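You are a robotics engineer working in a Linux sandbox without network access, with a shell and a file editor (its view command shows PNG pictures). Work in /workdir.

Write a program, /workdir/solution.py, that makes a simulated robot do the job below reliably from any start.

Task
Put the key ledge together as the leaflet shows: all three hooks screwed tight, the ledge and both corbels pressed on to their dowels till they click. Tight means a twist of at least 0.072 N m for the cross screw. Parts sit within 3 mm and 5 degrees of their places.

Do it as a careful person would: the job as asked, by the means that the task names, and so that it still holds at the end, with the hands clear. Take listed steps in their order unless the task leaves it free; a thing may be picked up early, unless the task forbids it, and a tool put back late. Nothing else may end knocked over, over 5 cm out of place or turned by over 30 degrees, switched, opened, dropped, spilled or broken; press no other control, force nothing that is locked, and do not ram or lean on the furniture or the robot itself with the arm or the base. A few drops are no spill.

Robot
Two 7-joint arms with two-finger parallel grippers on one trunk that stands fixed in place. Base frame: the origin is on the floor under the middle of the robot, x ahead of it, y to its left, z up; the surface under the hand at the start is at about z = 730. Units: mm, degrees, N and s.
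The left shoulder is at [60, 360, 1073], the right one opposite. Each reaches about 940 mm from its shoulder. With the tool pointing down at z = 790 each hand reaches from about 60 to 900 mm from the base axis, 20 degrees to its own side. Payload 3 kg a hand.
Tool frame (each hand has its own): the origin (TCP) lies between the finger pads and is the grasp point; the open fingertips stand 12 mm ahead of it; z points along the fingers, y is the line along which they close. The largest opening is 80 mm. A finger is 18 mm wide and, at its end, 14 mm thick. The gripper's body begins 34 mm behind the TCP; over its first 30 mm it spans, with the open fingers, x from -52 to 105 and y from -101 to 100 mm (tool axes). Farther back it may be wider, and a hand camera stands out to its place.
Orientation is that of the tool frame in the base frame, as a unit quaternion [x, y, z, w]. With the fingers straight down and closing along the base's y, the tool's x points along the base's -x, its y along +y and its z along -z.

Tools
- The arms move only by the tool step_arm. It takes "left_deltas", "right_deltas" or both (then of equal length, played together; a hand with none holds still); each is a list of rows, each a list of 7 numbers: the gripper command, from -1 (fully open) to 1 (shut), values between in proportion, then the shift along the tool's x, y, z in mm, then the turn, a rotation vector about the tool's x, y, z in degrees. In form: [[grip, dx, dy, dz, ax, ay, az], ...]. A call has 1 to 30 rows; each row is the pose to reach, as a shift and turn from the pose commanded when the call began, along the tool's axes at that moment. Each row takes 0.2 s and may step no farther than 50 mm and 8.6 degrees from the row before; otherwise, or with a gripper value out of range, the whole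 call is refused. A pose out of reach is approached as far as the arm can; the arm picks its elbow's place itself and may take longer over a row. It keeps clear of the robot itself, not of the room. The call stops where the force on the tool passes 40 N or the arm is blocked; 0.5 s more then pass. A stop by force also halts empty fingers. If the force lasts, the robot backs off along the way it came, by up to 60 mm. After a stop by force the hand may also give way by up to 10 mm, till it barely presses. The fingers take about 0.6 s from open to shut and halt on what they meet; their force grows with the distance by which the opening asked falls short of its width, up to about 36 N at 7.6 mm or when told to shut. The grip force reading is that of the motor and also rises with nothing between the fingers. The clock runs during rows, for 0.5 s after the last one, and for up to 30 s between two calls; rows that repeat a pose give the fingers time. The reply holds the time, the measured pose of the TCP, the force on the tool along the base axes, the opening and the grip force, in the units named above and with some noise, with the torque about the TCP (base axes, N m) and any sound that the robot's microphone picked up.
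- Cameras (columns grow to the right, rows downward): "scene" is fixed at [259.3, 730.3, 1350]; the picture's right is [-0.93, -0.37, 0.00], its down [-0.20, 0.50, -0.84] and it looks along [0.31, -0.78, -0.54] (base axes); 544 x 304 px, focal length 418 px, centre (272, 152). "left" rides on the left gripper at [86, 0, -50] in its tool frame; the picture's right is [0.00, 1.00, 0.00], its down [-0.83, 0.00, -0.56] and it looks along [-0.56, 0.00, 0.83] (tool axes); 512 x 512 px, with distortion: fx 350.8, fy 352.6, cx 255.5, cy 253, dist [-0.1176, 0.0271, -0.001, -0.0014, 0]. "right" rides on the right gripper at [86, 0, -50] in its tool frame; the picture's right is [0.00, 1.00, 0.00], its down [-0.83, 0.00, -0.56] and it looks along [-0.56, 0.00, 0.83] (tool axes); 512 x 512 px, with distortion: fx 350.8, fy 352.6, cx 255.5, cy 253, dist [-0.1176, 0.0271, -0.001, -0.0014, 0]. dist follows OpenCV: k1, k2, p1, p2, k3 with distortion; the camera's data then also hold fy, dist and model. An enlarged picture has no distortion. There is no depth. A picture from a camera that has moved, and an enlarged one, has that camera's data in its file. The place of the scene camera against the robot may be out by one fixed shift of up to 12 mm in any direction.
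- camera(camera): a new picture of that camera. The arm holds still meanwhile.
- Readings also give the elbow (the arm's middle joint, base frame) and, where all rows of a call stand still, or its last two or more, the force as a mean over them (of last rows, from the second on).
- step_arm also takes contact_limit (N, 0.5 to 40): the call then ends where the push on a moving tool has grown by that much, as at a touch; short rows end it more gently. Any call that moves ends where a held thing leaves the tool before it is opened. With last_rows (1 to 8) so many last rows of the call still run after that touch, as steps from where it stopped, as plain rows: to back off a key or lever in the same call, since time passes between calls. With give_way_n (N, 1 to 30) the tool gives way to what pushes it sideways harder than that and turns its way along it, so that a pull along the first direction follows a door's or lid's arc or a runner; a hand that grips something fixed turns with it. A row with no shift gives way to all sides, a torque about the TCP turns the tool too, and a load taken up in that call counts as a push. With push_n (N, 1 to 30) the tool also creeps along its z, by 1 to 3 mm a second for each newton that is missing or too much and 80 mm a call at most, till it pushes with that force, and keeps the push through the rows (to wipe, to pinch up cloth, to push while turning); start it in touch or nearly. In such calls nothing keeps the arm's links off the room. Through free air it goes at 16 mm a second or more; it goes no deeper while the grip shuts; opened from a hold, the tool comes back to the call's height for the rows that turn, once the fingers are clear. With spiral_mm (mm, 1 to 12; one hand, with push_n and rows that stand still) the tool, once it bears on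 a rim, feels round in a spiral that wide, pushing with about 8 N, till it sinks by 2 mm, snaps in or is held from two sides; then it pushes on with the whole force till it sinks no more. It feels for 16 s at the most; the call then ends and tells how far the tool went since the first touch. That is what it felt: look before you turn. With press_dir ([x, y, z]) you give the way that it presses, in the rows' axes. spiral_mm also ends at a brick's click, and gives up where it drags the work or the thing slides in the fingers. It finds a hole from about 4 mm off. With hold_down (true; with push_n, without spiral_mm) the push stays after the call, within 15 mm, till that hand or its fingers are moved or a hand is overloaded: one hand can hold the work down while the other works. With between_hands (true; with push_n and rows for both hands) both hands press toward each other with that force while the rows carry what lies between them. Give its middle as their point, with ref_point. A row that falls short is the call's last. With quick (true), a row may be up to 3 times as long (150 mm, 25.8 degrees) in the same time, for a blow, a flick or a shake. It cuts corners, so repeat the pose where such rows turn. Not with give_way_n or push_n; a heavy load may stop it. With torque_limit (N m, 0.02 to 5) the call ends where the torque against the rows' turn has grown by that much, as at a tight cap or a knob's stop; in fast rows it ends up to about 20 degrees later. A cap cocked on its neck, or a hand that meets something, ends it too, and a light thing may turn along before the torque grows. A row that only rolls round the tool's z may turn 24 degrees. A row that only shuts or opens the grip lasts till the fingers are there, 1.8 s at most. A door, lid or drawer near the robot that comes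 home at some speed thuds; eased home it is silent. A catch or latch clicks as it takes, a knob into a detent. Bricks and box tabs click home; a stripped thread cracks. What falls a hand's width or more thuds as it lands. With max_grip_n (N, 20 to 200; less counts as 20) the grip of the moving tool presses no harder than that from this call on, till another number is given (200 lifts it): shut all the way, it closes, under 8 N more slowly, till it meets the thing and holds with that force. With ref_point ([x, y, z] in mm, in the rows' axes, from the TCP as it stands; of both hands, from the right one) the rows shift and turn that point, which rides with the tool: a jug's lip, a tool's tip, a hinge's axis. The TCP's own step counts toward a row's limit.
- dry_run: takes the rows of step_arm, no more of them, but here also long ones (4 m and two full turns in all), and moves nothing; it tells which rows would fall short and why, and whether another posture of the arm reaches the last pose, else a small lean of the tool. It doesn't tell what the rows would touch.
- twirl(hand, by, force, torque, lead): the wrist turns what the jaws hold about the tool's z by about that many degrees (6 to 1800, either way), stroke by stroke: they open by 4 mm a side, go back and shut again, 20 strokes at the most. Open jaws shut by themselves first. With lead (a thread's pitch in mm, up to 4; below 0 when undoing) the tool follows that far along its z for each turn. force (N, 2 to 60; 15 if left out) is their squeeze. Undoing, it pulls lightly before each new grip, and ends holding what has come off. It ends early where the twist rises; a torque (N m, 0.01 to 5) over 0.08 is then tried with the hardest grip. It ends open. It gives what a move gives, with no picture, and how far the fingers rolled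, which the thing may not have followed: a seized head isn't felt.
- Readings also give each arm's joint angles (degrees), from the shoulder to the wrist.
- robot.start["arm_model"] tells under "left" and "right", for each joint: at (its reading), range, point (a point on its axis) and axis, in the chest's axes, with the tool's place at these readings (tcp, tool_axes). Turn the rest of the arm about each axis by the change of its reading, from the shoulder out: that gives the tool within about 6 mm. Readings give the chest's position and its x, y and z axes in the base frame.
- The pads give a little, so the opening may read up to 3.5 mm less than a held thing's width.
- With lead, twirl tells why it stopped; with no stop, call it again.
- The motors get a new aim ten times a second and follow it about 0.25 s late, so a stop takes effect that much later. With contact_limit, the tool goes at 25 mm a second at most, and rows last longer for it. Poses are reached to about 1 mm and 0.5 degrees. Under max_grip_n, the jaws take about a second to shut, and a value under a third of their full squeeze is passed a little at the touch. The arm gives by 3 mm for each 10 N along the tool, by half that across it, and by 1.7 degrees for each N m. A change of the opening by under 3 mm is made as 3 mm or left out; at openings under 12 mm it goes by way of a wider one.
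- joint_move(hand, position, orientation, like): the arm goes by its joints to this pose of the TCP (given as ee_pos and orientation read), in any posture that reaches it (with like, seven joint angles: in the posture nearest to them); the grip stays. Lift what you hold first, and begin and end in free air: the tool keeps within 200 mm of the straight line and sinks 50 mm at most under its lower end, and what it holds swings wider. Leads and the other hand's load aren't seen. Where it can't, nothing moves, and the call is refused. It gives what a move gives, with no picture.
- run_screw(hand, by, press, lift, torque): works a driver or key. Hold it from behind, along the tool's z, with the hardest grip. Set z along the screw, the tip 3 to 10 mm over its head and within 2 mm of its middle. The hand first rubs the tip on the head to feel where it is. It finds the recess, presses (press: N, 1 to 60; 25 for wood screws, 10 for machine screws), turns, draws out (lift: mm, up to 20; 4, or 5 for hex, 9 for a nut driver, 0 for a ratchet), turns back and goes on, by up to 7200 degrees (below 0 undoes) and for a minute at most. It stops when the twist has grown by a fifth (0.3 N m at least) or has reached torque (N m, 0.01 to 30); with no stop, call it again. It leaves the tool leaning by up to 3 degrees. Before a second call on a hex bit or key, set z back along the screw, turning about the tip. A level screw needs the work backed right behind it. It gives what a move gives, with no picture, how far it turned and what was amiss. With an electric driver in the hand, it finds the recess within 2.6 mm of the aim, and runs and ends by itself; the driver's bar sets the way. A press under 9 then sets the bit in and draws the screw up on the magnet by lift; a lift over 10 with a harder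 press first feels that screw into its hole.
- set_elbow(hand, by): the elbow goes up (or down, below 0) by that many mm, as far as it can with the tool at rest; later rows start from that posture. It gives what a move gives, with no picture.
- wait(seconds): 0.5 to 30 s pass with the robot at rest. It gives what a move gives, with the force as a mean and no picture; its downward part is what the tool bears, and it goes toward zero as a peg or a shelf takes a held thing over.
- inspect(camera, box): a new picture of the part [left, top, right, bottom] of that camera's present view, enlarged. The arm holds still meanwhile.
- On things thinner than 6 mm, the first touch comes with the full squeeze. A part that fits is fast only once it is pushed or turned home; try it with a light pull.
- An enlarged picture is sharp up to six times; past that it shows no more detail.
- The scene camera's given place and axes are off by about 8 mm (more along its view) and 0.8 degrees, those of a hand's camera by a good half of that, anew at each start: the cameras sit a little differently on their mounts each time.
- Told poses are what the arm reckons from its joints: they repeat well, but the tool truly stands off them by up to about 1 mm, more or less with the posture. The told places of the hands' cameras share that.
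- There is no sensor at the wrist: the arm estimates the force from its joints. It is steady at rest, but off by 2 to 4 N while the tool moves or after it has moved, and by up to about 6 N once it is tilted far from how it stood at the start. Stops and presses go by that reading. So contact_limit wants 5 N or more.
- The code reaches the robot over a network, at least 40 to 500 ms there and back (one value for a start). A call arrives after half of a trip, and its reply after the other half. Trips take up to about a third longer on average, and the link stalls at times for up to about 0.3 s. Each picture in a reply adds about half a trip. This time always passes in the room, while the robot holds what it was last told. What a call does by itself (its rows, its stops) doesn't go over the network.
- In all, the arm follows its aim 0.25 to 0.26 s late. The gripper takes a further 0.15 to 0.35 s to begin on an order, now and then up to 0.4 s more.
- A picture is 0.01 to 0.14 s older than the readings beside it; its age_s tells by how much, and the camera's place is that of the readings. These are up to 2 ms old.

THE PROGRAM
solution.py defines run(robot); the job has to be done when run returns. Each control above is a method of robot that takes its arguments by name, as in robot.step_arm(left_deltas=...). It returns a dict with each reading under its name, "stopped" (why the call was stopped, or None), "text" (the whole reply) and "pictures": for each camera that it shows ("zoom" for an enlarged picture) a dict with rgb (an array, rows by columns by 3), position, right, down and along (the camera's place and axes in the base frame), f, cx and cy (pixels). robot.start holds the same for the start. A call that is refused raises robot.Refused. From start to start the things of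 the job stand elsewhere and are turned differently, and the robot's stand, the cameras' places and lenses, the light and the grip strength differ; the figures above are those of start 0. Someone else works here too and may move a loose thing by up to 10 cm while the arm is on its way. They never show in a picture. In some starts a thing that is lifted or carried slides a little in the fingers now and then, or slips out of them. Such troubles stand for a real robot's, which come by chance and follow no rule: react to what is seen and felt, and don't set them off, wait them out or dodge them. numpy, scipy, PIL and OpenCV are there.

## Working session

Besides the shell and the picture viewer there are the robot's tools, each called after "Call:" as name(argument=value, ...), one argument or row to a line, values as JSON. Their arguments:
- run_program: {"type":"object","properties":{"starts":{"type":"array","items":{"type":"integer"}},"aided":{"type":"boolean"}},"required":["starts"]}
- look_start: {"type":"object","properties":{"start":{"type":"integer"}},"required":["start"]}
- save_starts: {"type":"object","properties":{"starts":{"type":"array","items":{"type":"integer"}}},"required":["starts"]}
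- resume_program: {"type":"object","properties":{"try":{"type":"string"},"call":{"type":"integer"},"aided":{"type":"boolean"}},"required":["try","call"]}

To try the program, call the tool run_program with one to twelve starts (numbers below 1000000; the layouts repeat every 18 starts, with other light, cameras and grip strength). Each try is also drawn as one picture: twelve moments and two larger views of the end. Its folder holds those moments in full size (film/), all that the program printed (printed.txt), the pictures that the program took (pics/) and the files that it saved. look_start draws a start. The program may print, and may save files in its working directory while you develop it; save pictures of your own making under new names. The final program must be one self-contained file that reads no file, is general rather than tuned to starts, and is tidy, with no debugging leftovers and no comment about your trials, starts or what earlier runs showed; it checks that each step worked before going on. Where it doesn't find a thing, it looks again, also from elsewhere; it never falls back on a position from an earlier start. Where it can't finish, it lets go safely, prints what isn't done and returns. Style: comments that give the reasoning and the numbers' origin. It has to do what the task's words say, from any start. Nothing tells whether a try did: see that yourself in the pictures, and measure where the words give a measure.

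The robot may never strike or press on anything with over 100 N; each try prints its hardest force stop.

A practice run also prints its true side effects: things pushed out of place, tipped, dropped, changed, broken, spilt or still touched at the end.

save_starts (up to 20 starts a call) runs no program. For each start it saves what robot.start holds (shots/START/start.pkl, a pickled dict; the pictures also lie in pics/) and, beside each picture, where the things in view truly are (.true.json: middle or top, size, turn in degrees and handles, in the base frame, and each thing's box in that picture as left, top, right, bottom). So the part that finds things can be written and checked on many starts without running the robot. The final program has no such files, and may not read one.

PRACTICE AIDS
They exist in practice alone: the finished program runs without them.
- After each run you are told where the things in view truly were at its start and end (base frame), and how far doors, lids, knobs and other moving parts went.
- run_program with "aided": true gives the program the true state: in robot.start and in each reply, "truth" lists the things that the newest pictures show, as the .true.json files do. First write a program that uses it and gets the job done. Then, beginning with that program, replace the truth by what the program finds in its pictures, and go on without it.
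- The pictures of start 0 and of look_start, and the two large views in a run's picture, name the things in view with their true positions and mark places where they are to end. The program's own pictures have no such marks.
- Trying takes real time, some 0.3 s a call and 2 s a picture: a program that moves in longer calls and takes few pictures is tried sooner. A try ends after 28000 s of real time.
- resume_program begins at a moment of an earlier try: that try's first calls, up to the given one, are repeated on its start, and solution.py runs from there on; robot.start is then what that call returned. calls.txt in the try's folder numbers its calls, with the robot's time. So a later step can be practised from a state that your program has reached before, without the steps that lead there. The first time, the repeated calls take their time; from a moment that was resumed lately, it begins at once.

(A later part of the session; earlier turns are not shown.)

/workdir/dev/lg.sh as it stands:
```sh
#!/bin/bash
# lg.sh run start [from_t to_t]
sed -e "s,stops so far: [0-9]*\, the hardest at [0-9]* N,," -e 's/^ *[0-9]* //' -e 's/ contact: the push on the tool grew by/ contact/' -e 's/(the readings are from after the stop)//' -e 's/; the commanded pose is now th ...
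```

```bash
cd /workdir; cp /tmp/solution_B.py solution.py; for s in 0 1 3; do echo "=== $s"; W=260 dev/lg.sh 032 $s 205 | grep -v "^ \[" | head -70; done
```

```text
=== 0
t211 load corbel [0.1 -0.03 -0.02] [0.18 -0. -0.05] 0.97 19.60 #5
t219 put corbel [0.09 0.31 -2.03] [-0.2 -0.6 0.4]
t222 leg right True 6 20.00 0.00 0.08 [2. 0. 25.]
t238 sight corbel [1.14 -0.2 1.04] [-0.31 0.21 -0.52] 0.98 #6
t246 gripped right 19.70 20.00 [-0.04 0.25 -0.16] lean 0.00 [0.9 -0.8 0.6]
t256 board [0.92 0.85 0.64] -0.38 0.93 656.00 
t256 load corbel [0.19 -0.06 0.02] [-0.14 0.06 -0.] 0.96 19.70 #7
t258 board [0.21 -0. -0.03] -0.44 0.94 1116.00 
t258 load corbel [-0. -0.01 -0.05] [-0.03 -0.05 -0.02] 0.94 19.70 #8
t266 lowered [0.37 -0.36 1.38] [0.2 -0.2 1.8]
t270 pressed [0.68 0.13 -0.03] [0.4 0.1 2.6] 1 
t273 DONE press the ledge on 
 TRUE hook(478,96,757)y-98t20 hook(504,221,758)y64t0 hook(499,48,758)y105t0 screw(594,254,749)y-179t0 ledge(765,-33,772)y-90t0 corbel(658,-205,784)y-90t0 corbel(658,139,784)y-90t0 screwd(640,-323,753)y0t0 board(645,-33,753)y-90t0 board(640,-33,741)y-90t0
t273 leg right True 6 16 0.31 0.16 [-0. 0. 54.]
t281 sight ledge [-0.61 -0.07 0.37] [0.11 0. -0.5] 1.00 #9
t290 gripped right 15.80 16 [0.32 0.23 -0.44] lean 0.00 [1.6 0.4 2.]
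t297 LAB dropped at 112 
t297 TROUBLE lab 
 TRUE hook(478,96,757)y-98t20 hook(504,221,758)y64t0 hook(499,48,758)y105t0 screw(594,254,749)y-179t0 ledge(798,-33,752)y-90t123 screw(554,-62,749)y174t0 corbel(658,-205,784)y-90t0 corbel(658,139,784)y-90t0 board(645,-33,753)y-90t0 board(640,-33,741)y-90t0 scr
t330 board [-1.36 -0.62 -0.4] -0.01 0.84 6188.00 
t330 review screwdriver [639.69 -324.64 751.25] 0.42 1389.00 
t330 review hook [499.4 46.06 739.02] 0.86 598.00 
t330 review hook [503.59 220.46 738.01] 0.66 414.00 
t330 review hook [484.15 94.83 738.15] 0.65 310.00 
t330 review screw [555.11 -63.37 739.36] 0.67 213.60 
t330 review screw [593.84 253.94 740.07] 0.87 122.40 
t330 review screw [494.92 -162.38 739.43] 0.80 109.20 
t330 orange [899.2 123.07 749.82] [893.2 213.07 758.82] [0.17 0.17]
t330 driver [907.94 109.63 755.93] [0.01 -0.99 -0.13] 0.13 1527.00 
t330 coarse [793.06 -38.33 753.86] [0.71 0. 0.71] 89.84 
t330 [362, 647, 1149, 783, 472, 225, 54, -123, -106, -6, 40, 151]
t330 [410, 233, 853, 808, 758, 770, 525, 476, 126, 112, 175, 233, 222, 285, 338, 454, 304, 275]
t330 ledge [797.77 -33.52 752.08] [-0.84 -0. -0.54] 89.67 0.85 1538.00 
t335 elbow left [2] [-29.1 44.4 50.9 91.3 -32.9 59.8 -55.]
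t337 now [9.1 31.8 2.2 92.8 4.7 54.1 -76.2]
t353 board [1.12 -1.33 0.3] -0.39 0.89 1912.00 
t353 review ledge [769.11 -33.35 770.37] 0.87 2092.00 
t353 review hook [499.4 46.06 739.02] 0.68 428.00 
t353 review hook [503.59 220.46 738.01] 0.67 194.00 
t353 review hook [484.15 94.83 738.15] 0.44 424.00 
t353 review screw [555.11 -63.37 739.36] 0.78 110.40 
t353 review screw [593.84 253.94 740.07] 0.00 0.00 
t353 review screw [494.92 -162.38 739.43] 0.79 106.80 
t353 orange [545.94 -326.72 749.95] [629.94 -329.72 752.95] [0.55 0.43]
t353 driver [638.43 -324.14 751.41] [1. -0.01 -0.06] 0.71 1794.00 
t353 classify [584.99 -236.74 749.91] ['hook 0.35 -121', 'hook 0.32 -150']
t353 classify [623.99 -239.77 749.9] ['hook 0.27 -190', 'hook 0.41 -47']
t353 classify [762.04 -155.85 749.84] ['hook 0.58 8', 'hook 0.68 27']
t367 classify [784.39 -160.76 751.22] ['hook 0.37 -39', 'hook 0.42 -15']
t367 classify [761.99 -239.85 749.87] ['hook 0.43 -8', 'hook 0.39 -24']
t378 classify [780.63 -224.91 758.35] ['hook 0.24 -64', 'hook 0.41 -23']
t378 classify [641.99 -239.78 749.89] ['hook 0.32 -133', 'hook 0.40 -30']
t378 classify [596.99 -239.75 749.9] ['hook 0.37 -96', 'hook 0.29 -191']
t378 classify [698.99 -239.81 749.88] ['hook 0.34 -122', 'hook 0.46 7']
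t392 classify [707.2 -214.34 782.01] ['hook 0.24 -105', 'hook 0.24 -93']
t409 board [-1.69 1.39 -1.18] -0.03 0.93 3336.00 
t409 review ledge [769.11 -33.35 770.37] 0.83 2024.00 
t409 review screwdriver [640.27 -324.17 751.29] 0.70 534.00 
t409 review hook [499.4 46.06 739.02] 0.70 1262.00 
t409 review hook [503.59 220.46 738.01] 0.82 1196.00 
t409 review screw [555.11 -63.37 739.36] 0.78 259.20 
t409 review screw [593.84 253.94 740.07] 0.72 264.00 
t409 review screw [494.92 -162.38 739.43] 0.76 217.20 
t409 classify [492.19 96.31 749.81] ['hook 0.81 428']
t409 found hook [477.43 95.84 756.96] [0.33 -0. 0.94]
t409 LAB turn_ledge [(0, 15), (np.float64(90.0), 45), (0, 45)] [152.66 0.34 14.29] 122.55 
 TRUE ledge(798,-33,752)y-90t123
t409 LAB turned False [152.66 0.34 14.29] 122.55 
 TRUE ledge(798,-33,752)y-90t123
t409 TROUBLE the hands can't get at the ledge's ends 
=== 1
t208 pressed [0.13 -0.4 0.45] [0. -0.5 3.3] 1 
t211 DONE press the ledge on 
 TRUE hook(610,380,758)y-38t0 hook(549,229,758)y-75t0 hook(533,9,758)y111t0 screw(598,85,749)y-13t0 ledge(815,67,772)y-90t0 corbel(708,-105,784)y-90t0 corbel(708,239,784)y-90t0 screw(549,-101,749)y-8t0 screwd(690,-223,753)y0t0 board(695,67,753)y-90t0 board(690
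t211 leg left True 6 16 11.18 9.97 [-0. 0.35 53.97]
t219 sight ledge [-0.63 0.35 0.02] [0.2 0.26 0.03] 0.96 #7
t228 gripped left 15.90 16 [-0.19 0.1 0.25] lean 11.17 [1. 0.7 2.]
t235 LAB dropped at 100 
t235 TROUBLE lab 
 TRUE hook(610,380,758)y-38t0 hook(549,229,758)y-75t0 hook(533,9,758)y111t0 screw(598,85,749)y-13t0 ledge(767,65,767)y-90t59 corbel(705,-105,784)y-90t0 corbel(706,239,784)y-90t0 screw(549,-101,749)y-8t0 board(693,67,753)y-90t0 board(690,67,741)y-90t0 screwd(69
t255 elbow right [0] [-14. 48.7 39.2 77.1 -26.8 62.5 -59.3]
t257 now [-4.2 44.2 24.3 77.8 -13.8 59.9 -65.6]
t273 elbow left [7] [-36.8 34.1 47.3 108.1 -31.5 42.9 -18.]
t275 now [0.4 24.3 6.4 109.5 0.8 37.9 -38.3]
t277 board [-0.89 0.06 0.63] -0.05 0.66 6500.00 
t277 review screwdriver [691.93 -223.16 749.43] 0.57 1596.00 
t277 review hook [533.75 9.49 738.26] 0.83 498.00 
t277 review hook [609.74 381.14 738.25] 0.79 632.00 
t277 review hook [549.21 230.03 738.21] 0.74 38.00 
t277 review screw [598.26 86.16 739.59] 0.75 124.80 
t277 review screw [526.83 299.1 732.27] 0.00 0.00 
t277 review screw [549.58 -100.99 740.09] 0.55 109.20 
t277 coarse [771.78 60.19 763.24] [0.71 0. 0.71] 90.28 
t277 [513, 624, 945, 625, 174, 43, 76, -8, 99, 273, 417, 419]
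t277 [450, 488, 837, 654, 686, 465, 271, 163, -26, -96, -127, -170, 173, 184, 225, 374, 316, 443]
t277 ledge [767.32 62.18 766.6] [0.86 0. 0.51] 90.04 0.73 1078.00 
t277 LAB turn_ledge [(0, 15), (np.float64(-90.0), 45), (0, 45)] [71.69 -5.56 29.08] 59.18 
 TRUE ledge(767,62,767)y-90t59
t277 squeeze [6. -0. 46.] [0. -0. 0.] [-0.16 59.18 0.] [0. 0. 1.] [465.62 67.3 729.53] [0. 0. 0.]
t308 both None 10 [759.6 286.2 872.2] [760.5 -160.3 873.1] [-0.04 0.79 -3.58] [0.9 14.3 -2.2] [-0.4 -11.4 -0.2]
t311 both None 14 [471.6 289.9 788.3] [470.1 -155.5 783.4] [-0.77 -0.11 2.32] [1.9 15.9 -3.6] [4.1 -12.9 0.5]
t313 both None 6 [472.4 291. 775.8] [469.9 -154.7 774.] [-0.47 0.84 1.37] [0.4 17.9 -0.9] [3.5 -12.2 16.1]
t356 board [-1.27 0.32 0.07] 0.03 0.90 6368.00 
t356 review screwdriver [691.93 -223.16 749.43] 0.72 1845.00 
t356 review hook [533.75 9.49 738.26] 0.69 2036.00 
t356 review hook [609.74 381.14 738.25] 0.80 1448.00 
t356 review hook [549.21 230.03 738.21] 0.89 1618.00 
t356 review screw [598.26 86.16 739.59] 0.76 597.60 
t356 review screw [526.83 299.1 732.27] 0.70 421.20 
t356 review screw [549.58 -100.99 740.09] 0.70 541.20 
t356 coarse [467.5 123.27 783.31] [0.71 0. 0.71] 88.08 
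t356 [-276, -281, -290, 21, 110, -29, 27, -84, -289, -387, -386, -332]
t356 [-497, -504, -379, -428, -300, -335, -340, -430, -306, -308, -346, -304, -695, -697, -543, -527, -409, -380]
t356 ledge [460.39 98.42 780.35] [-0.01 0.07 1.] 90.19 0.33 1272.00 
t356 LAB turned True [-230. -0. 25.97] 0.00 
 TRUE ledge(462,72,764)y-91t0
t356 TROUBLE the ledge doesn't stand up 
 TRUE hook(610,380,758)y-38t0 hook(549,229,758)y-75t0 hook(533,9,758)y111t0 screw(598,85,749)y-13t0 ledge(462,72,764)y-91t0 screw(527,298,741)y-136t0 corbel(705,-105,784)y-90t0 corbel(705,239,784)y-90t0 screw(549,-101,749)y-8t0 screwd(690,-223,753)y0t0 board(6
t392 board [0.19 0.08 -0.02] 0.11 0.90 6380.00 
t392 review screwdriver [691.93 -223.16 749.43] 0.70 1821.00 
t392 review hook [533.75 9.49 738.26] 0.70 2030.00 
t392 review hook [609.74 381.14 738.25] 0.77 1440.00 
t392 review hook [549.21 230.03 738.21] 0.89 1616.00 
t392 review screw [598.26 86.16 739.59] 0.80 583.20 
t392 review screw [526.83 299.1 732.27] 0.63 421.20 
t392 review screw [549.58 -100.99 740.09] 0.74 547.20 
t392 coarse [461.58 99.3 783.29] [0.71 0. 0.71] 90.08 
t392 [-7, -96, -181, 76, 264, 254, 562, 462, 214, 54, 124, 126]
t392 [131, 59, 482, 383, 201, 222, 122, 101, 147, 180, 14, -34, -324, -467, -184, -222, -115, -137]
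t392 ledge [462.9 72.65 764.82] [-0. -0. 1.] 89.50 0.84 1330.00 
t392 leg left True 6 16 0.07 0.06 [-0. 0. 54.]
t398 sight ledge [-0.46 0.12 -0.] [0.48 -0.04 -0.05] 0.82 #8
t409 gripped left 15.90 16 [0.38 -0.29 0.09] lean 0.00 [-0.1 1.3 0.]
t415 board [-0.17 -0.86 -0.41] 0.17 0.94 724.00 
t415 load ledge [4.96 -0.12 0.92] [-0.02 0.89 0.1] 0.98 15.90 #9
t418 board [0.04 -0.04 0.1] 0.14 0.95 1332.00 
t418 load ledge [0. -0.09 0.16] [-0.02 0.1 0.05] 0.92 15.90 #10
t434 lowered [0.15 -0.42 2.14] [-0.8 0.7 -1.9]
t438 pressed [0.42 -0.3 0.54] [-1.4 2. -0.1] 1 
t441 DONE all 
 TRUE hook(610,380,758)y-38t0 hook(549,229,758)y-75t0 hook(533,9,758)y111t0 screw(598,85,749)y-13t0 ledge(744,67,791)y-90t0 screw(527,298,741)y-136t0 corbel(705,-105,784)y-90t0 corbel(705,239,784)y-90t0 screw(549,-101,749)y-8t0 board(692,67,753)y-90t0 board(69
=== 3
t207 board [0. -0.02 -0.09] 0.27 0.89 1088.00 
t207 load corbel [0.01 0.01 -0.01] [-0.01 -0.01 -0.01] 0.98 19.60 #6
t221 lowered [-0.05 -0.66 10.03] [0.7 -0.6 -1.5]
t225 nudged 1.14 
t229 pressed [0.38 -0.35 -0.27] [-1.5 -0.9 1.8] 1 
t232 DONE press the ledge on 
 TRUE hook(575,252,758)y-86t0 hook(518,55,755)y80t12 hook(529,196,758)y-82t22 screw(555,121,749)y-105t0 ledge(815,67,772)y-90t0 screw(601,91,749)y81t0 corbel(707,239,784)y-90t0 corbel(708,-105,784)y-90t0 screw(526,109,741)y18t0 screwd(690,-223,753)y0t0 board(6
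t232 leg left True 6 16 11.03 10.03 [-0. 0.35 53.97]
t240 sight ledge [-1.04 -0.15 0.04] [0.03 0.39 0.] 0.98 #7
t248 gripped left 15.80 16 [-0.39 0.24 0.99] lean 11.17 [2.2 -2.3 0.5]
t255 LAB dropped at 60 
t255 TROUBLE lab 
 TRUE hook(575,252,758)y-86t0 hook(518,55,755)y80t12 hook(529,196,758)y-82t22 screw(555,121,749)y-105t0 ledge(758,67,772)y-90t26 screw(601,91,749)y81t0 corbel(707,239,784)y-90t0 corbel(708,-105,784)y-90t0 screw(526,109,741)y18t0 board(695,67,753)y-90t0 board(6
t287 elbow left [1] [-36.9 20.6 46.6 130.8 -35.7 23.1 25.6]
t288 now [-29.8 18.2 39.6 131.5 -28.6 21.3 20.5]
t291 elbow left [7] [-38.7 30.2 47.6 114.8 -28.2 39.9 -26.1]
t292 now [-19.5 23.3 27.1 115.9 -10.8 36.5 -37.5]
t294 board [1.24 -0.62 0.16] 0.23 0.65 7272.00 
t294 review screwdriver [691.31 -223.98 749.55] 0.60 1788.00 
t294 review hook [536.88 196.94 738.77] 0.64 392.00 
t294 review hook [574.87 251.93 738.22] 0.79 1354.00 
t294 review hook [522.98 54.96 735.72] 0.69 840.00 
t294 review screw [600.72 90.97 739.97] 0.78 291.60 
t294 review screw [554.81 120.89 739.77] 0.63 170.40 
t294 review screw [526.41 108.57 731.45] 0.66 217.20 
t294 coarse [735.11 58.72 743.94] [0.71 0. 0.71] 92.09 
t294 [417, 368, 344, 607, 831, 649, 308, 201, 251, 295, 299, 311]
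t294 [280, 254, 680, 575, 785, 672, 599, 486, 216, 135, 77, 24, -106, -165, 47, 154, 101, 250]
t294 ledge [757.53 67.06 772.56] [0.44 -0. 0.9] 90.54 0.81 1102.00 
t294 LAB turn_ledge [(0, 15), (np.float64(-90.0), 45), (0, 45)] [62.19 0.41 35.] 26.01 
 TRUE ledge(758,67,772)y-90t26
t294 squeeze [2. 0. 58.] [0.09 -10. 0.] [-0.01 16.01 0.] [0. 0. 1.] [450.32 66.37 729.58] [0. 0. 0.]
t324 both None 9 [746.8 290.4 874.4] [751.7 -155.2 874.7] [0.45 0.62 -2.58] [-0.3 10.2 -2.] [-0.5 -10.8 -1.5]
t327 both None 13 [450.6 287.8 798.7] [452.3 -157.2 792.8] [-0.87 -1.07 0.17] [2.9 12.5 -1.6] [0.8 -13.1 0.3]
t329 both None 5 [452.5 288.4 791.8] [455.1 -156.8 790.7] [1.48 -0.57 5.67] [-1. 12. 9.5] [-4.6 -18.6 21.6]
t369 board [-0.65 0.4 -0.56] 0.33 0.85 6288.00 
t369 review screwdriver [691.31 -223.98 749.55] 0.71 1902.00 
t369 review hook [536.88 196.94 738.77] 0.65 2028.00 
t369 review hook [574.87 251.93 738.22] 0.74 1974.00 
t369 review hook [522.98 54.96 735.72] 0.65 2478.00 
t369 review screw [600.72 90.97 739.97] 0.73 597.60 
t369 review screw [554.81 120.89 739.77] 0.68 655.20 
t369 review screw [526.41 108.57 731.45] 0.57 613.20 
t369 coarse [591.08 -24.95 783.38] [-0.71 0. 0.71] 114.05 
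t369 [417, 390, 322, 280, 393, 346, 302, 169, 134, 233, 248, 372]
t369 [-109, -135, -89, -170, -92, -180, 94, 73, 61, 24, 13, -63, -119, -149, -136, -132, 6, -120]
t369 ledge [598.26 -8.73 741.07] [0.61 0.01 0.79] 108.06 0.35 612.00 
t369 LAB turned True [-245.01 0. 25.93] 0.00 
 TRUE ledge(447,70,764)y-90t0
t369 TROUBLE the ledge doesn't stand up 
 TRUE hook(575,252,758)y-86t0 hook(518,55,755)y80t12 hook(529,196,758)y-82t22 screw(555,121,749)y-105t0 ledge(447,70,764)y-90t0 screw(601,91,749)y81t0 corbel(707,239,784)y-90t0 corbel(708,-105,784)y-90t0 screw(526,109,741)y18t0 screwd(690,-223,753)y0t0 board(6
t404 board [0.03 0.01 -0.06] 0.36 0.85 6280.00 
t404 review screwdriver [691.31 -223.98 749.55] 0.69 1872.00 
t404 review hook [536.88 196.94 738.77] 0.65 2034.00 
t404 review hook [574.87 251.93 738.22] 0.75 1982.00 
t404 review hook [522.98 54.96 735.72] 0.66 2476.00 
t404 review screw [600.72 90.97 739.97] 0.71 573.60 
t404 review screw [554.81 120.89 739.77] 0.73 655.20 
t404 review screw [526.41 108.57 731.45] 0.62 614.40 
t404 coarse [591.08 -24.95 783.32] [-0.71 0. 0.71] 114.05 
t404 [482, 460, 400, 322, 398, 352, 337, 199, 158, 236, 312, 433]
t404 [-131, -130, -118, -168, -117, -165, -111, -131, -123, -119, 10, -106, -206, -109, -149, -123, -123, -142]
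t404 ledge [593.9 -10.25 743.73] [-0.93 -0.05 -0.37] 106.29 0.36 866.00 
t440 elbow left [1] [50.6 19.7 -39.2 126. 39.9 30.7 -60.9]
t441 now [36.9 16.8 -25.3 126.9 31.5 27.9 -55.4]
t474 board [0.62 -0.22 -0.09] 0.32 0.77 17996.00 
t474 review screwdriver [691.31 -223.98 749.55] 0.65 4182.00 
t474 review hook [536.88 196.94 738.77] 0.60 3774.00 
t474 review hook [574.87 251.93 738.22] 0.72 4024.00 
t474 review hook [522.98 54.96 735.72] 0.62 3530.00 
```

View /workdir/runs/032_start0/film.png

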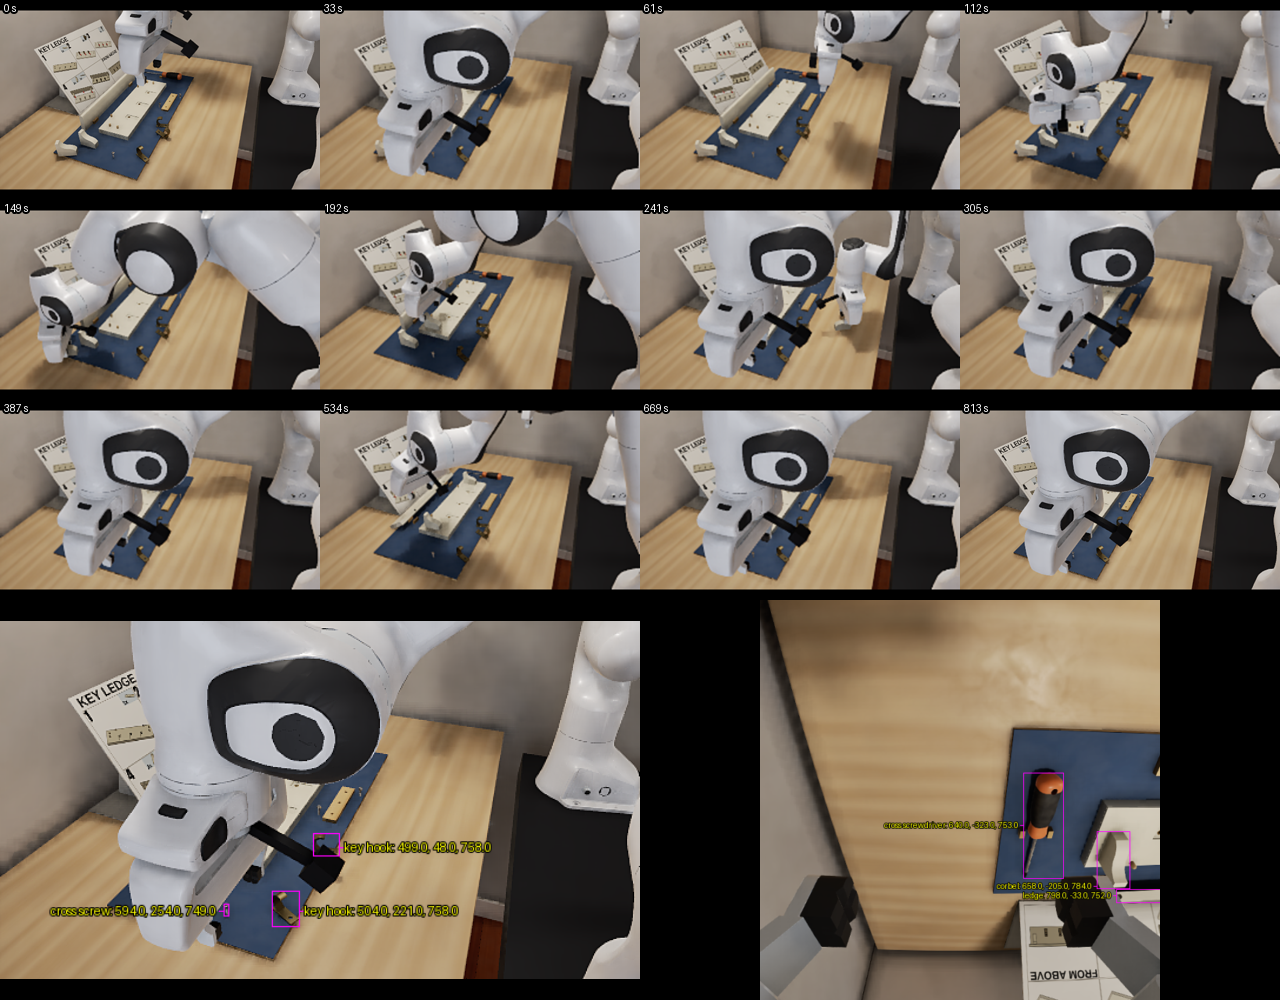

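```bash
cd /workdir; sed -n 923,1035p solution.py; sed -n 1119,1203p solution.py; sed -n 1358,1390p solution.py; sed -n 606,632p solution.py
```

```text
class Relief:
    """The height of the highest solid over each square millimetre of the table."""

    CORNER, SIZE = np.array([200, -750]), np.array([1000, 1500])

    def __init__(self, table, flat, holes, tall):
        self.grown = {0: np.full(self.SIZE, table, np.float32)}
        self.pile(flat)
        for floor in holes:
            cv2.circle(self.grown[0], self.cells(floor)[::-1].tolist(), 5, float(floor[2]), -1)
        self.pile(tall)

    def pile(self, solids):
        heights = self.grown[0]
        for shape, pose in solids:
            for corners, planes in zip(shape.pieces, shape.planes):
                cells = self.cells(apply(pose, corners))
                (i0, j0), (i1, j1) = cells.min(axis=0), cells.max(axis=0) + 1
                x, y = np.mgrid[i0:i1, j0:j1] + self.CORNER[:, None, None]
                top, bottom = np.full(x.shape, np.inf), np.full(x.shape, -np.inf)
                for normal, offset in zip(planes[:, :3] @ pose[:3, :3].T, planes[:, 3]):
                    level = ((normal @ pose[:3, 3] - offset - x * normal[0] - y * normal[1])
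                             / np.copysign(max(abs(normal[2]), 1e-6), normal[2]))
                    top, bottom = ((top, np.maximum(bottom, level)) if np.signbit(normal[2])
                                   else (np.minimum(top, level), bottom))
                heights[i0:i1, j0:j1] = np.maximum(heights[i0:i1, j0:j1], np.where(top >= bottom, top, 0))

    def cells(self, points):
        return np.clip(np.rint(points[..., :2] - self.CORNER), 0, self.SIZE - 1).astype(int)

    def height(self, points, beside=0):
        """Of the highest solid within that many mm beside each point."""
        if beside not in self.grown:
            self.grown[beside] = cv2.dilate(self.grown[0], disc(beside))
        cells = self.cells(points)
        return self.grown[beside][cells[..., 0], cells[..., 1]]

    def room(self, points, beside=0):
        """How far a set of points could sink."""
        return (points[..., 2] - self.height(points, beside)).min(axis=-1)

    def settle(self, shape, pose):
        return shifted(pose, -Z * self.room(apply(pose, shape.skin)))

    def lay(self, shape, spot, R):
        """The pose in which a shape, turned by R, rests with its middle over a spot."""
        return self.settle(shape, frame(spot - R @ shape.middle, R))


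class Part:
    """A thing that the robot can move. It lies at a pose, rides in a hand or sits on the back board."""

    def __init__(self, kind, pose=None, lost=True):
        self.kind, self.shape = kind, kind.shape
        self.pose = pose    # where it was last seen
        self.lost = lost
        self.seat = None    # its pose on the back board


class Bench:
    """What is known of the things on the table."""

    def __init__(self, mat, board):
        self.mat, self.board = mat, board
        self.leaflet = None
        self.parts = []
        self.reliefs = {}

    def place_of(self, part):
        return part.pose if part.seat is None else self.board @ part.seat

    def flat(self):
        return [(MAT, self.mat), (BOARD, self.board)]

    def tall(self, *without):
        return [(part.shape, self.place_of(part)) for part in self.parts if not part.lost and part not in without]

    def solids(self, *without):
        return self.flat() + self.tall(*without) + [(LEAFLET, self.leaflet)]

    def relief_of(self, tall):
        key = np.round([pose for _, pose in self.flat() + tall], 3).tobytes()
        if key not in self.reliefs:
            holes = np.vstack([apply(self.mat, STRIP_HOLES), apply(self.board, SCREW_HOLES)])
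            self.reliefs = {key: Relief(self.mat[2, 3] - MAT_HEIGHT, self.flat(), holes, tall)}
        return self.reliefs[key]

    def ground(self):
        return self.relief_of([])

    def relief(self, *without):
        return self.relief_of(self.tall(*without) + [(LEAFLET, self.leaflet), (WALLS, self.mat)])

    def free_spots(self, part):
        """Up to three level places in front of the back board with room for the part and the fingers."""
        relief = self.relief(part)
        radius = part.shape.size / 2 + 4
        around = grid(radius + 40, 4)
        distance = np.linalg.norm(around, axis=1)
        spots = apply(self.mat, [(x, y, 0) for x in (-105, -120, -215, -290) for y in range(-225, 226, 15)])
        heights = relief.height(spots[:, None] + around, 1) - relief.height(spots)[:, None]
        level = np.abs(heights[:, distance < (radius if part.kind is not SCREWS else 6)]).max(axis=1) < 1
        level &= relief.height(spots) < self.mat[2, 3] + 10
        room = np.where(heights > 1, distance, radius + 40).min(axis=1) + 2 * (relief.height(spots) - self.mat[2, 3])
        chosen = []
        for n in np.argsort(0.1 * np.abs(spots[:, 1]) - room):
            if level[n] and len(chosen) < 3 and all(np.linalg.norm(spots[n] - other) > 70 for other in chosen):
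                chosen.append(spots[n])
        return chosen


# -------------------------------------------------------------------- finding

def covered(view, solids):
    """The pixels that show these solids or lie just beside them."""
    mask = np.zeros(view.rgb.shape[:2], np.uint8)
    for shape, pose in solids:
        outlines = [shape.skin] if len(shape.pieces) == 1 else shape.pieces
        for local in (apply(inv(view.pose) @ pose, outline) for outline in outlines):
            local = local[local[:, 2] > 0.7 * np.hypot(local[:, 0], local[:, 1])]
            if len(local) > 2:
                cv2.fillConvexPoly(mask, cv2.convexHull(view.pixels(local).astype(np.int32)), 1)
    return cv2.dilate(mask, disc(6))


def ledge_votes(view, board, solids):
    """Per pixel: for the ledge where it has the back board's tint, against it where
    it hasn't, and neither on the solids."""
    red, _, blue = cv2.blur(view.rgb, (3, 3)).astype(np.float32).transpose(2, 0, 1)
    tint = np.log((blue + 3) / (red + 3))
    on_board = view.project(apply(board, grid(190, 10) * (0.25, 1, 0) + BOARD_TOP * Z))
    on_board = on_board[view.inside(on_board)]
    if len(on_board) < 50:
        return 0 * tint
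    pale = np.abs(tint - np.median(view.sample(tint, on_board[None]))) < 0.2
    return np.where(pale, np.float32(1), np.float32(-3)) * (1 - covered(view, view.fingers + solids))


def ledge_at(middle, yaw, roll):
    """The ledge's pose; a roll above 0 tips its nose away from the robot."""
    return frame(middle, rot(Z, yaw) @ rot(Y, roll)) @ frame(-LEDGE.middle)


def rolled(ledge, degrees):
    return ledge @ ledge_at(LEDGE.middle, 0, degrees)


def ledge_by_colour(views, board, solids, last):
    """The ledge's long edges are easily mistaken for the many that run beside them,
    so it is first placed, roughly, by what it hides of the mat and the table."""
    votes = [ledge_votes(view, board, solids[1:]) for view in views]
    points = LEDGE.skin[::len(LEDGE.skin) // 120]

    def best(pose, shifts):
        spots = apply(pose, points) + shifts[:, None]
        rates = sum(cv2.remap(vote, view.project(spots).astype(np.float32), None, cv2.INTER_NEAREST).sum(axis=1)
                    for view, vote in zip(views, votes))
        return rates.max(), shifted(pose, shifts[rates.argmax()])

    middle, yaw = np.r_[apply(last, LEDGE.middle)[:2], board[2, 3] + 30], heading(last[:, 1]) % 180 - 90
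    across = np.vstack([grid(100, 4, [X]) + height * Z for height in range(-25, 16, 10)])
    _, pose = max((best(ledge_at(middle, yaw + turn, roll), across)
                   for turn in range(-24, 25, 2) for roll in (0, -45, 45, 90)), key=lambda pair: pair[0])
    _, pose = best(pose, grid(100, 4, [pose[:3, 1]]))
    return ledge_at(np.r_[apply(pose, LEDGE.middle)[:2], middle[2]], heading(pose[:, 1]) - 90, 0)


def ledge_by_ends(views, poses, slack, reach, solids):
    """The poses, with each end shifted to where its lines lie best on the views' edges; the best first."""
    axis, middle = poses[0][:3, 1], apply(poses[0], LEDGE.middle)
    along, across = grid(0.7 * reach, slack, [axis]), grid(reach, 0.8 * slack, [np.cross(axis, Z), Z])
    shifts = (along[:, None] + across).reshape(-1, 3)
    maps = {side: [EdgeMap(view, end, slack, solids[1:2]) for view in views if view.inside(view.project(end))]
            for side in LEDGE_ENDS for end in [middle + side * LEDGE_END * axis]}
    rated, unseen = [], -1e-3 * np.abs(shifts).sum(axis=1)  # an end that no view shows stays where it is
    for pose in poses:
        rates = np.reshape([sum((m.rate(end, pose, shifts, m.view.fingers + solids) for m in maps[side]), unseen)
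                            for side, end in LEDGE_ENDS.items()], (2, len(along), -1))
        n = rates.max(axis=2).sum(axis=0).argmax()
        left, right = across[rates[:, n].argmax(axis=1)]
        middle, turn = apply(pose, LEDGE.middle), swing(axis, 2 * LEDGE_END * axis + left - right)
        moved = frame(middle + along[n] + (left + right) / 2, turn) @ shifted(pose, -middle)
        rated.append((rates[:, n].max(axis=1).sum(), moved))
    return [pose for _, pose in sorted(rated, key=lambda pair: -pair[0])]


def find_ledge(views, board, solids, last):
    """The ledge near its last pose, standing, leaning or lying."""
    rough = ledge_by_colour(views, board, solids, last)
    poses = ledge_by_ends(views, [rolled(rough, roll) for roll in range(-90, 90, 15)], 4, 32, solids)
    # Only a finer search tells its round nose from its square foot.
    poses = [rolled(pose, roll + flip) for pose in poses[:3] for roll in (-6, 0, 6) for flip in (0, 180)]
    return max((refine(views, LEDGE_BOTH_ENDS, pose, [3, 3, 3, 1, 6, 1], (2.5, 2, 1.5, 1, 1), solids,
                       pose @ frame(LEDGE.middle))
                for pose in ledge_by_ends(views, poses, 1.5, 8, solids)[:4]), key=worth)


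def find_driver(views, area, ground, solids):
def grasps_of(kind):
    """The tool poses (in the part's frame) from which the hand can pinch a kind of part."""
    skin = kind.shape.skin[::1 + len(kind.shape.skin) // 500]
    found = []
    for pinch, flip, turn, (aside, depth, cost) in product(
            kind.pinches, (0,) if kind.turned else (0, 180), range(0, 360, 5 if kind.turned else 10), PAD_SPOTS):
        R = swing(Y, np.array(pinch.axis, float)) @ rot(Y, turn) @ rot(Z, flip)
        tool = frame(pinch.point - R @ (aside, 0, depth), R)
        local = apply(inv(tool), skin)
        if (all(shape.distance(local - pose[:3, 3]).min() > 0 for shape, pose in fingers_at(frame(), pinch.width + 2))
                and PALM.distance(local).min() > 3):
            found.append((tool, pinch.width, pinch.cost + cost))
    return Grasps(*map(np.array, zip(*found)))


def finger_points(*gaps):
    return np.vstack([apply(pose, shape.skin) for gap in gaps for shape, pose in fingers_at(frame(), gap)])


def crowding(tools, width, relief, spare=SPARE):
    """How near to other things the hand comes at these poses; infinite where it would touch them."""
    fingers = apply_each(tools, finger_points(width, width + 2 * spare))
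    cost = np.where(relief.room(fingers, 1) > 0.5, 0.0, np.inf)
    free = cost == 0
    fingers, palm = fingers[free], apply_each(tools[free], PALM_POINTS)
    cost[free] = (np.where(relief.room(palm, 4) > 2, 0, np.inf) + np.clip(2 - relief.room(palm, 9) / 6, 0, 2)
                  + 2 * (relief.room(fingers, 4) < 0.5) + np.clip(1 - relief.room(fingers, 1) / 2.5, 0, 1))
    return cost


def twins(kind, pose):
    """The poses in which a part is the same to the hand as in this one."""
    if not kind.turned:


class Slip(Trouble):
    """A load has fallen out of the hand."""


def upright(yaw, lean=0):
    """The tool pointing down, turned about the vertical; a lean above 0 swings its camera up."""
    return rot(Z, yaw) @ rot(Y, lean) @ DOWN


def lean_of(tools):
    return np.degrees(np.arccos(np.clip(-tools[..., 2, 2], -1, 1)))


def attitude(R):
    """A tool orientation as a swing (rotation vector) away from straight down, after a yaw."""
    swing = unit(np.cross(-Z, R[:3, 2])) * angle(-Z, R[:3, 2])
    return swing, heading(-nudge(np.r_[0, 0, 0, -swing])[:3, :3] @ R[:3, 0])


def told_camera(picture):
    axes = np.array([picture['right'], picture['down'], picture['along']], float).T
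    return frame(picture['position'], Rotation.from_matrix(axes).as_matrix())


def line(start, goal, step_mm, step_degrees, long_way=False):
```

```bash
cd /workdir; for s in 3 9 12 13 2 5; do echo "=== $s"; W=200 dev/lg.sh 032 $s 225 | grep -v "^ \[" | grep -E "LAB|TROUBLE|DONE|ledge \[|coarse|squeeze|both|TRUE ledge|pressed" | cut -c1-170; done
```

```text
=== 3
t229 pressed [0.38 -0.35 -0.27] [-1.5 -0.9 1.8] 1 
t232 DONE press the ledge on 
t240 sight ledge [-1.04 -0.15 0.04] [0.03 0.39 0.] 0.98 #7
t255 LAB dropped at 60 
t255 TROUBLE lab 
t294 coarse [735.11 58.72 743.94] [0.71 0. 0.71] 92.09 
t294 ledge [757.53 67.06 772.56] [0.44 -0. 0.9] 90.54 0.81 1102.00 
t294 LAB turn_ledge [(0, 15), (np.float64(-90.0), 45), (0, 45)] [62.19 0.41 35.] 26.01 
 TRUE ledge(758,67,772)y-90t26
t294 squeeze [2. 0. 58.] [0.09 -10. 0.] [-0.01 16.01 0.] [0. 0. 1.] [450.32 66.37 729.58] [0. 0. 0.]
t324 both None 9 [746.8 290.4 874.4] [751.7 -155.2 874.7] [0.45 0.62 -2.58] [-0.3 10.2 -2.] [-0.5 -10.8 -1.5]
t327 both None 13 [450.6 287.8 798.7] [452.3 -157.2 792.8] [-0.87 -1.07 0.17] [2.9 12.5 -1.6] [0.8 -13.1 0.3]
t329 both None 5 [452.5 288.4 791.8] [455.1 -156.8 790.7] [1.48 -0.57 5.67] [-1. 12. 9.5] [-4.6 -18.6 21.6]
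t369 coarse [591.08 -24.95 783.38] [-0.71 0. 0.71] 114.05 
t369 ledge [598.26 -8.73 741.07] [0.61 0.01 0.79] 108.06 0.35 612.00 
t369 LAB turned True [-245.01 0. 25.93] 0.00 
 TRUE ledge(447,70,764)y-90t0
t369 TROUBLE the ledge doesn't stand up 
t404 coarse [591.08 -24.95 783.32] [-0.71 0. 0.71] 114.05 
t404 ledge [593.9 -10.25 743.73] [-0.93 -0.05 -0.37] 106.29 0.36 866.00 
t474 coarse [446.04 74.36 783.23] [-0.71 0. 0.71] 92.05 
t474 ledge [447.76 69.68 764.57] [-0. 0. 1.] 90.30 0.81 2754.00 
t491 sight ledge [-1.12 -1.16 0.03] [0.43 0.03 -0.05] 0.73 #8
t507 load ledge [0. -0.02 -0.13] [-0.01 0.14 0.03] 0.95 15.80 #9
t509 load ledge [0. -0.02 -0.23] [-0.01 0.11 0.02] 0.96 15.80 #10
t522 pressed [0.8 -0.83 0.13] [1.4 -1.1 -0.7] 1 
t525 DONE all 
=== 9
t261 pressed [0.65 0.38 0.38] [0.6 -0.8 -0.4] 1 
t264 DONE press the ledge on 
t272 sight ledge [0.13 0.05 0.01] [-0.2 0. -0.07] 1.00 #9
t287 LAB dropped at 90 
t287 TROUBLE lab 
t320 coarse [823.43 -90.68 753.3] [0.71 0. 0.71] 89.83 
t320 ledge [815.37 -83.79 765.57] [0.79 0. 0.61] 90.05 0.95 1070.00 
t320 LAB turn_ledge [(0, 15), (np.float64(-90.0), 45), (0, 45)] [69.98 -0.89 27.78] 52.17 
 TRUE ledge(815,-84,765)y-90t52
t320 squeeze [4. 0. 54.] [0. -5. 0.] [-0.08 47.17 0.] [0. 0. 1.] [530.38 -82.83 729.8] [0. 0. 0.]
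t351 both None 10 [803. 138.3 873.7] [802.6 -306.9 876.1] [0.77 -0.48 -1.29] [0.4 13.2 -0.1] [0.8 -12.9 -1.6]
t354 both None 12 [536.8 140.3 795.] [535.1 -304.4 789.4] [1.57 0.78 0.4] [0.3 13.4 0.8] [0.1 -15.7 -1.]
t355 both None 5 [536.2 140.6 785.8] [533. -304.6 785.4] [0.22 0.83 3.8] [-2.5 16. 9.1] [-0.1 -12.3 12.]
t397 coarse [636.37 -97.66 783.13] [-0.71 0. 0.71] 111.99 
t397 ledge [630.68 -83.01 770.41] [-0.14 -0.02 0.99] 120.87 0.28 1024.00 
t397 LAB turned True [-215. -0. 25.96] 0.00 
 TRUE ledge(525,-78,764)y-91t0
t397 TROUBLE the ledge doesn't stand up 
t432 coarse [666.32 -171.84 783.23] [-0.71 0. 0.71] 111.99 
t432 ledge [675.02 -186.58 737.23] [0.78 0.02 0.63] 111.45 0.41 518.00 
t502 coarse [522.39 -74.83 782.97] [-0.71 0. 0.71] 89.99 
t502 ledge [525.68 -78.01 764.42] [0. 0. 1.] 89.38 0.87 3026.00 
t512 sight ledge [-0.27 -0. -0.06] [-0.45 0. 0.15] 0.90 #10
t526 load ledge [-0.06 -0.12 -0.39] [-0.01 -0.02 0.05] 0.96 15.90 #11
t529 load ledge [-0.06 -0.1 -0.35] [-0.01 0.02 0.04] 0.97 15.90 #12
t548 pressed [0.34 -0.3 1.32] [0. -0.1 1.7] 0 
t556 misfit ledge [-0.38 -0.31 1.42] [0.06 0.39 0.07] 0.81 #13
t556 DONE press a ledge home 
t563 sight ledge [0.36 0.8 0.15] [0.04 0.01 -0.11] 1.00 #14
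t578 pressed home 1 
t578 DONE all 
=== 12
t234 pressed [-0.29 0.01 -0.21] [-0.2 -0.1 2.8] 1 
t238 DONE press the ledge on 
t246 sight ledge [0.34 1.03 0.08] [0.25 0.4 -0.04] 0.96 #7
t262 LAB dropped at 95 
t262 TROUBLE lab 
t297 coarse [721. -129.1 753.74] [0.71 0. 0.71] 90.10 
t297 ledge [715.4 -133.05 765.85] [0.79 -0. 0.61] 90.14 0.90 1152.00 
t297 LAB turn_ledge [(0, 15), (np.float64(-90.0), 45), (0, 45)] [70. -0.42 28.26] 52.09 
 TRUE ledge(715,-133,765)y-90t52
t297 squeeze [4. 0. 58.] [0.02 -10. 0.] [0.07 42.09 -0.] [0. 0. 1.] [430.4 -132.95 729.6] [0. 0. 0.]
t328 both None 10 [699.8 89.4 875.1] [699.5 -355. 876.] [0.72 0.26 -1.47] [0.3 12.9 -1.8] [-0.1 -13.7 -2.8]
t331 both None 12 [434.5 89.1 798.5] [433.9 -355.2 793.7] [-0.2 -0.1 0.5] [-0.4 16. 1.2] [2.4 -15.2 2.]
t333 both None 5 [437. 89.7 788.6] [434.6 -354.8 788.6] [1.4 0.4 3.] [-1.9 17.2 3.2] [-0.6 -14.1 17.2]
t380 coarse [521.89 -121.83 783.61] [0. 0. 1.] 112.06 
t380 ledge [524.96 -104.36 764.52] [-0. -0.01 1.] 116.85 0.44 1056.00 
t380 LAB turned True [-215.01 -0.01 25.96] 0.00 
 TRUE ledge(430,-130,764)y-90t0
t380 TROUBLE the ledge doesn't stand up 
t420 coarse [551.6 -180.43 783.43] [0.71 0. 0.71] 114.06 
t420 ledge [546.57 -179. 757.19] [-0.08 0.07 0.99] 106.28 0.30 868.00 
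t539 coarse [414.4 -132.95 773.37] [-0.71 0. 0.71] 90.06 
t539 ledge [430.24 -129.8 764.25] [0. 0. 1.] 89.76 0.89 2970.00 
t550 sight ledge [-0.08 0.9 0.08] [-0.18 0. -0.01] 0.79 #8
t568 load ledge [0.01 -0.12 -0.48] [-0.02 -0.02 0.1] 0.94 16.00 #9
t571 load ledge [0.01 -0.11 -0.64] [-0.02 -0.12 0.1] 0.96 16.00 #10
t584 pressed [0.23 0.12 -0.48] [1.3 -0.6 -4.1] 1 
t588 DONE all 
=== 13
t245 pressed [0.22 -0.22 0.06] [-1. 2.8 6.1] 1 
t249 DONE press the ledge on 
t267 sight ledge [0.25 0.14 0.37] [0.13 -0.01 -0.14] 1.00 #7
t284 LAB dropped at 66 
t284 TROUBLE lab 
t320 coarse [767. -31.82 743.38] [0.71 0. 0.71] 88.00 
t320 ledge [756.95 -30.94 759.92] [-1. -0. 0.] 90.41 0.85 1452.00 
t320 LAB turn_ledge [(0, 15), (np.float64(90.0), 45), (0, 45)] [111.96 0.98 22.27] 89.76 
 TRUE ledge(757,-32,760)y-90t90
t320 squeeze [-6. 0. 46.] [-0. -0. 0.] [0.03 0.24 -0.] [-1. 0. 0.] [335.99 -32.7 737.69] [0. 0. 0.]
t354 both None 11 [768.4 191.8 874.5] [770.4 -253.5 874.3] [0.47 0. -2.2] [-0.5 12.9 -0.6] [0.4 -13.6 -1.5]
t358 both None 18 [378.7 189.5 753.2] [381.8 -255.9 752.2] [-1.74 -0.59 1.01] [-2.1 14.1 0.4] [0.8 -15. -1.]
t360 both None 5 [380.5 190.4 743.7] [383.7 -254.7 744.6] [0.11 0.46 2.46] [-2.1 14.7 4.9] [-2.5 -14.9 10.5]
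t406 coarse [366.13 -28.64 742.59] [0. 0. 1.] 88.11 
t406 ledge [370.85 -27.66 738.17] [-1. 0. 0.] 90.48 0.78 1284.00 
t406 LAB turned False [-274.14 4.98 0.41] 89.94 
 TRUE ledge(371,-28,738)y-90t90
t406 LAB turn_ledge [(0, 15), (0, 45)] [-274.14 4.98 0.41] 89.94 
 TRUE ledge(371,-28,738)y-90t90
t406 squeeze [-8. -0. 50.] [-0.38 45. 0.] [0.01 -29.94 0.] [0. 0. 1.] [729.99 -31.97 737.73] [-12.73 -0.02 -1.1]
t440 both None 11 [385.3 195. 875.3] [388.1 -250. 874.6] [-0.14 0.03 -0.95] [-2.1 13.6 -2.6] [-0.7 -14.9 -0.8]
t444 both None 15 [733.2 190.4 796.3] [737.7 -254.5 795.4] [-0.03 -0.09 -2.32] [-0.8 16.6 2.6] [0.3 -15.3 -1.7]
t446 both None 8 [719.9 191.1 790.1] [730.8 -254.4 791.2] [2.6 0.34 3.58] [0.6 13.5 5.4] [3.4 -14.3 4.6]
t492 coarse [729.85 -27.98 763.46] [0. 0. 1.] 92.11 
t492 ledge [728.53 -27.48 772.45] [-0. -0. 1.] 91.44 0.89 1200.00 
t547 LAB turned False [83.54 4.48 34.79] 0.29 
 TRUE ledge(729,-28,772)y-89t0
t557 sight ledge [0.25 -0.13 0.4] [0.1 0.02 -0.18] 1.00 #8
t572 load ledge [-0. -0.17 -0.3] [-0.04 0.22 0.] 0.93 15.90 #9
t575 load ledge [-0. -0.15 -0.55] [-0.03 0.04 -0.01] 0.91 15.90 #10
t593 pressed [0.3 -0.35 -0.22] [-2.2 -3.5 -0.4] 1 
t596 DONE all 
=== 2
t269 pressed [1. 0.09 -0.03] [-0.8 -1. 1.2] 1 
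t272 DONE press the ledge on 
t290 sight ledge [-0.4 0.09 0.29] [-0.08 -0.01 0.05] 1.00 #9
t305 LAB dropped at 85 
t305 TROUBLE lab 
t340 coarse [730.36 13.71 763.29] [0. 0. 1.] 90.01 
t340 ledge [729.06 16.37 772.46] [0. 0. 1.] 90.05 0.93 1234.00 
t349 sight ledge [0. 0.18 0.34] [0.07 -0.01 0.02] 1.00 #10
t365 LAB dropped at 52 
t365 TROUBLE lab 
t402 coarse [696.68 13.28 783.43] [0. 0. 1.] 90.16 
t402 ledge [696.95 17.07 792.72] [-0. 0. 1.] 90.06 0.88 1152.00 
t415 sight ledge [0.25 -0.44 0.19] [-0.02 -0.01 -0.03] 1.00 #11
t427 load ledge [-0. -0.1 0.07] [-0.02 0.02 -0.02] 0.92 15.90 #12
t429 load ledge [-0. -0.11 0.08] [-0.02 0.01 -0.01] 0.97 15.90 #13
t448 pressed [0.17 -0.42 0.59] [-1.9 -1.7 -1.3] 1 
t452 DONE all 
=== 5
t294 pressed [-0.04 -0.05 0.17] [-0.1 0. 3.1] 1 
t297 DONE press the ledge on 
t305 sight ledge [0.21 -0.55 0.33] [0.04 -0.03 0.01] 1.00 #9
t321 LAB dropped at 72 
t321 TROUBLE lab 
t358 coarse [717.5 -86.38 763.72] [0. 0. 1.] 90.00 
t358 ledge [717.08 -82.82 772.63] [-0. -0. 1.] 90.09 0.91 1100.00 
t372 sight ledge [-0.16 0.28 0.28] [-0.18 -0.04 -0.09] 1.00 #10
t387 LAB dropped at 90 
t387 TROUBLE lab 
t423 coarse [735.64 -86.54 773.77] [0. 0. 1.] 90.00 
t423 ledge [736.77 -82.76 772.69] [-0. 0. 1.] 89.99 0.88 1230.00 
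t436 sight ledge [-0.4 -0.68 0.34] [-0.02 -0.06 -0.05] 1.00 #11
t449 load ledge [-0.01 -0.15 -0.06] [-0.03 0.18 -0.02] 0.89 15.80 #12
t451 load ledge [-0. -0.14 -0.25] [-0.03 0.04 -0.02] 0.94 15.80 #13
t470 pressed [0.16 -0.22 0.38] [0.6 -4.3 -2.5] 1 
t474 DONE all 
```

```bash
cd /workdir; sed -n 1,40p dev/rs2.py; echo ----; cat dev/fl2.py | head -50; echo ---; grep -n "def find_ledge" -A14 src/f_find.py; grep -n "PAD_SPOTS\|^SPARE\|^SNUG\|^PALM_POINTS\|^LEEWAY" solution.py
```

```text
exec(open('/workdir/dev/bn.py').read())
import re
rows=[]
for f in sorted(glob.glob('runs/02[4679]_start*/tape.pkl')):
    st,tape=pickle.load(open(f,'rb')); last_=dict(st); tr={}
    for n,(name,kw,r) in enumerate(tape,1):
        if isinstance(r,str): continue
        if name=='run_screw':
            h=kw['hand']; t=re.search(r'turned: (\S+)',r['text'])
            P=lambda d: frame(d[h+'_ee_pos'],Rotation.from_quat(d[h+'_orientation']).as_matrix())
            rows.append(dict(run=f[5:-9],n=n,h=h,kw=kw,turned=float(t.group(1)) if t else 0,stop=r['stopped'],dt=r['time']-last_['time'],p0=P(last_),p1=P(r),f0=np.array(last_[h+'_force']),t0=np.array(last_[h+'_torque']),f1=np.array(r[h+'_force']),ff=last_[h+'_finger_force'],gap=last_[h+'_finger_gap'],j0=last_[h+'_joint angles'],j1=r[h+'_joint angles'],truth=tr,text=r['text']))
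        last_.update({k:v for k,v in r.items() if v is not None})
        if r.get('truth'): tr=r['truth']
pickle.dump(rows,open('/tmp/stints.pkl','wb'))
print(len(rows)); 
for t in rows[-1]['truth']:
    if 'screw' in t['name']: print(t)
print(rows[-1]['text'][:1500])
----
exec(open('/workdir/dev/fl.py').read().split("if __name__")[0])
cases=pickle.load(open('benches/ledges.pkl','rb'))
for o in cases[int(sys.argv[1])::2]:
    views=[vun(d) for d in o['views']]; b=Bench(o['mat'],o['board']); b.leaflet=o['leaflet']
    for n,p,l,s in o['parts']: b.parts.append(Part(KINDS[n],p,l)); b.parts[-1].seat=s
    L=b.parts[0]; L.lost=True; t0=time.time()
    m=find_ledge(views,b.board,b.solids(),shifted(L.pose,(20,33,0)))
    print(o['s'],round(o['t']),len(views),'found',apply(m.pose,LEDGE.middle),round(np.degrees(np.arctan2(m.pose[0,2],m.pose[2,2]))),round(heading(m.pose[:,1]),1),round(m.share,2),m.length,[(t['centre'],t['yaw'],t['tilt']) for t in o['truth'] if t['name']=='ledge'],round(time.time()-t0,1),flush=True)
---
163:def find_ledge(views, board, solids, last):
164-    """The ledge near its last pose, standing, leaning or lying."""
165-    rough = ledge_by_colour(views, board, solids, last)
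166-    poses = ledge_by_ends(views, [rolled(rough, roll) for roll in range(-90, 90, 15)], 4, 32, solids)
167-    # Only a finer search tells its round nose from its square foot.
168-    poses = [rolled(pose, roll + flip) for pose in poses[:3] for roll in (-6, 0, 6) for flip in (0, 180)]
169-    return max((refine(views, LEDGE_BOTH_ENDS, pose, [3, 3, 3, 1, 6, 1], (2.5, 2, 1.5, 1, 1), solids,
170-                       pose @ frame(LEDGE.middle))
171-                for pose in ledge_by_ends(views, poses, 1.5, 8, solids)[:4]), key=worth)
172-
173-
174-def find_driver(views, area, ground, solids):
175-    """The screwdriver, by the two orange ends of its handle; thus it may also lie propped up on other things."""
176-    reds = []
177-    for view in views:
601:LEEWAY = 4                          # of the 6 degrees that a plan keeps from each limit, a move may use up so many
1346:SPARE, SNUG = 6, 2.5  # mm between each open finger and the part: as a rule, and where room is short
1349:PAD_SPOTS = ((0, 2, 0), (0, 5, 0.3), (0, 8, 0.8), (-6, 9, 2.5), (6, 9, 2.5))
1350:PALM_POINTS = PALM.skin[(PALM.skin[:, 2] > -110) | (np.arange(len(PALM.skin)) % 4 == 0)]
1363:            kind.pinches, (0,) if kind.turned else (0, 180), range(0, 360, 5 if kind.turned else 10), PAD_SPOTS):
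```

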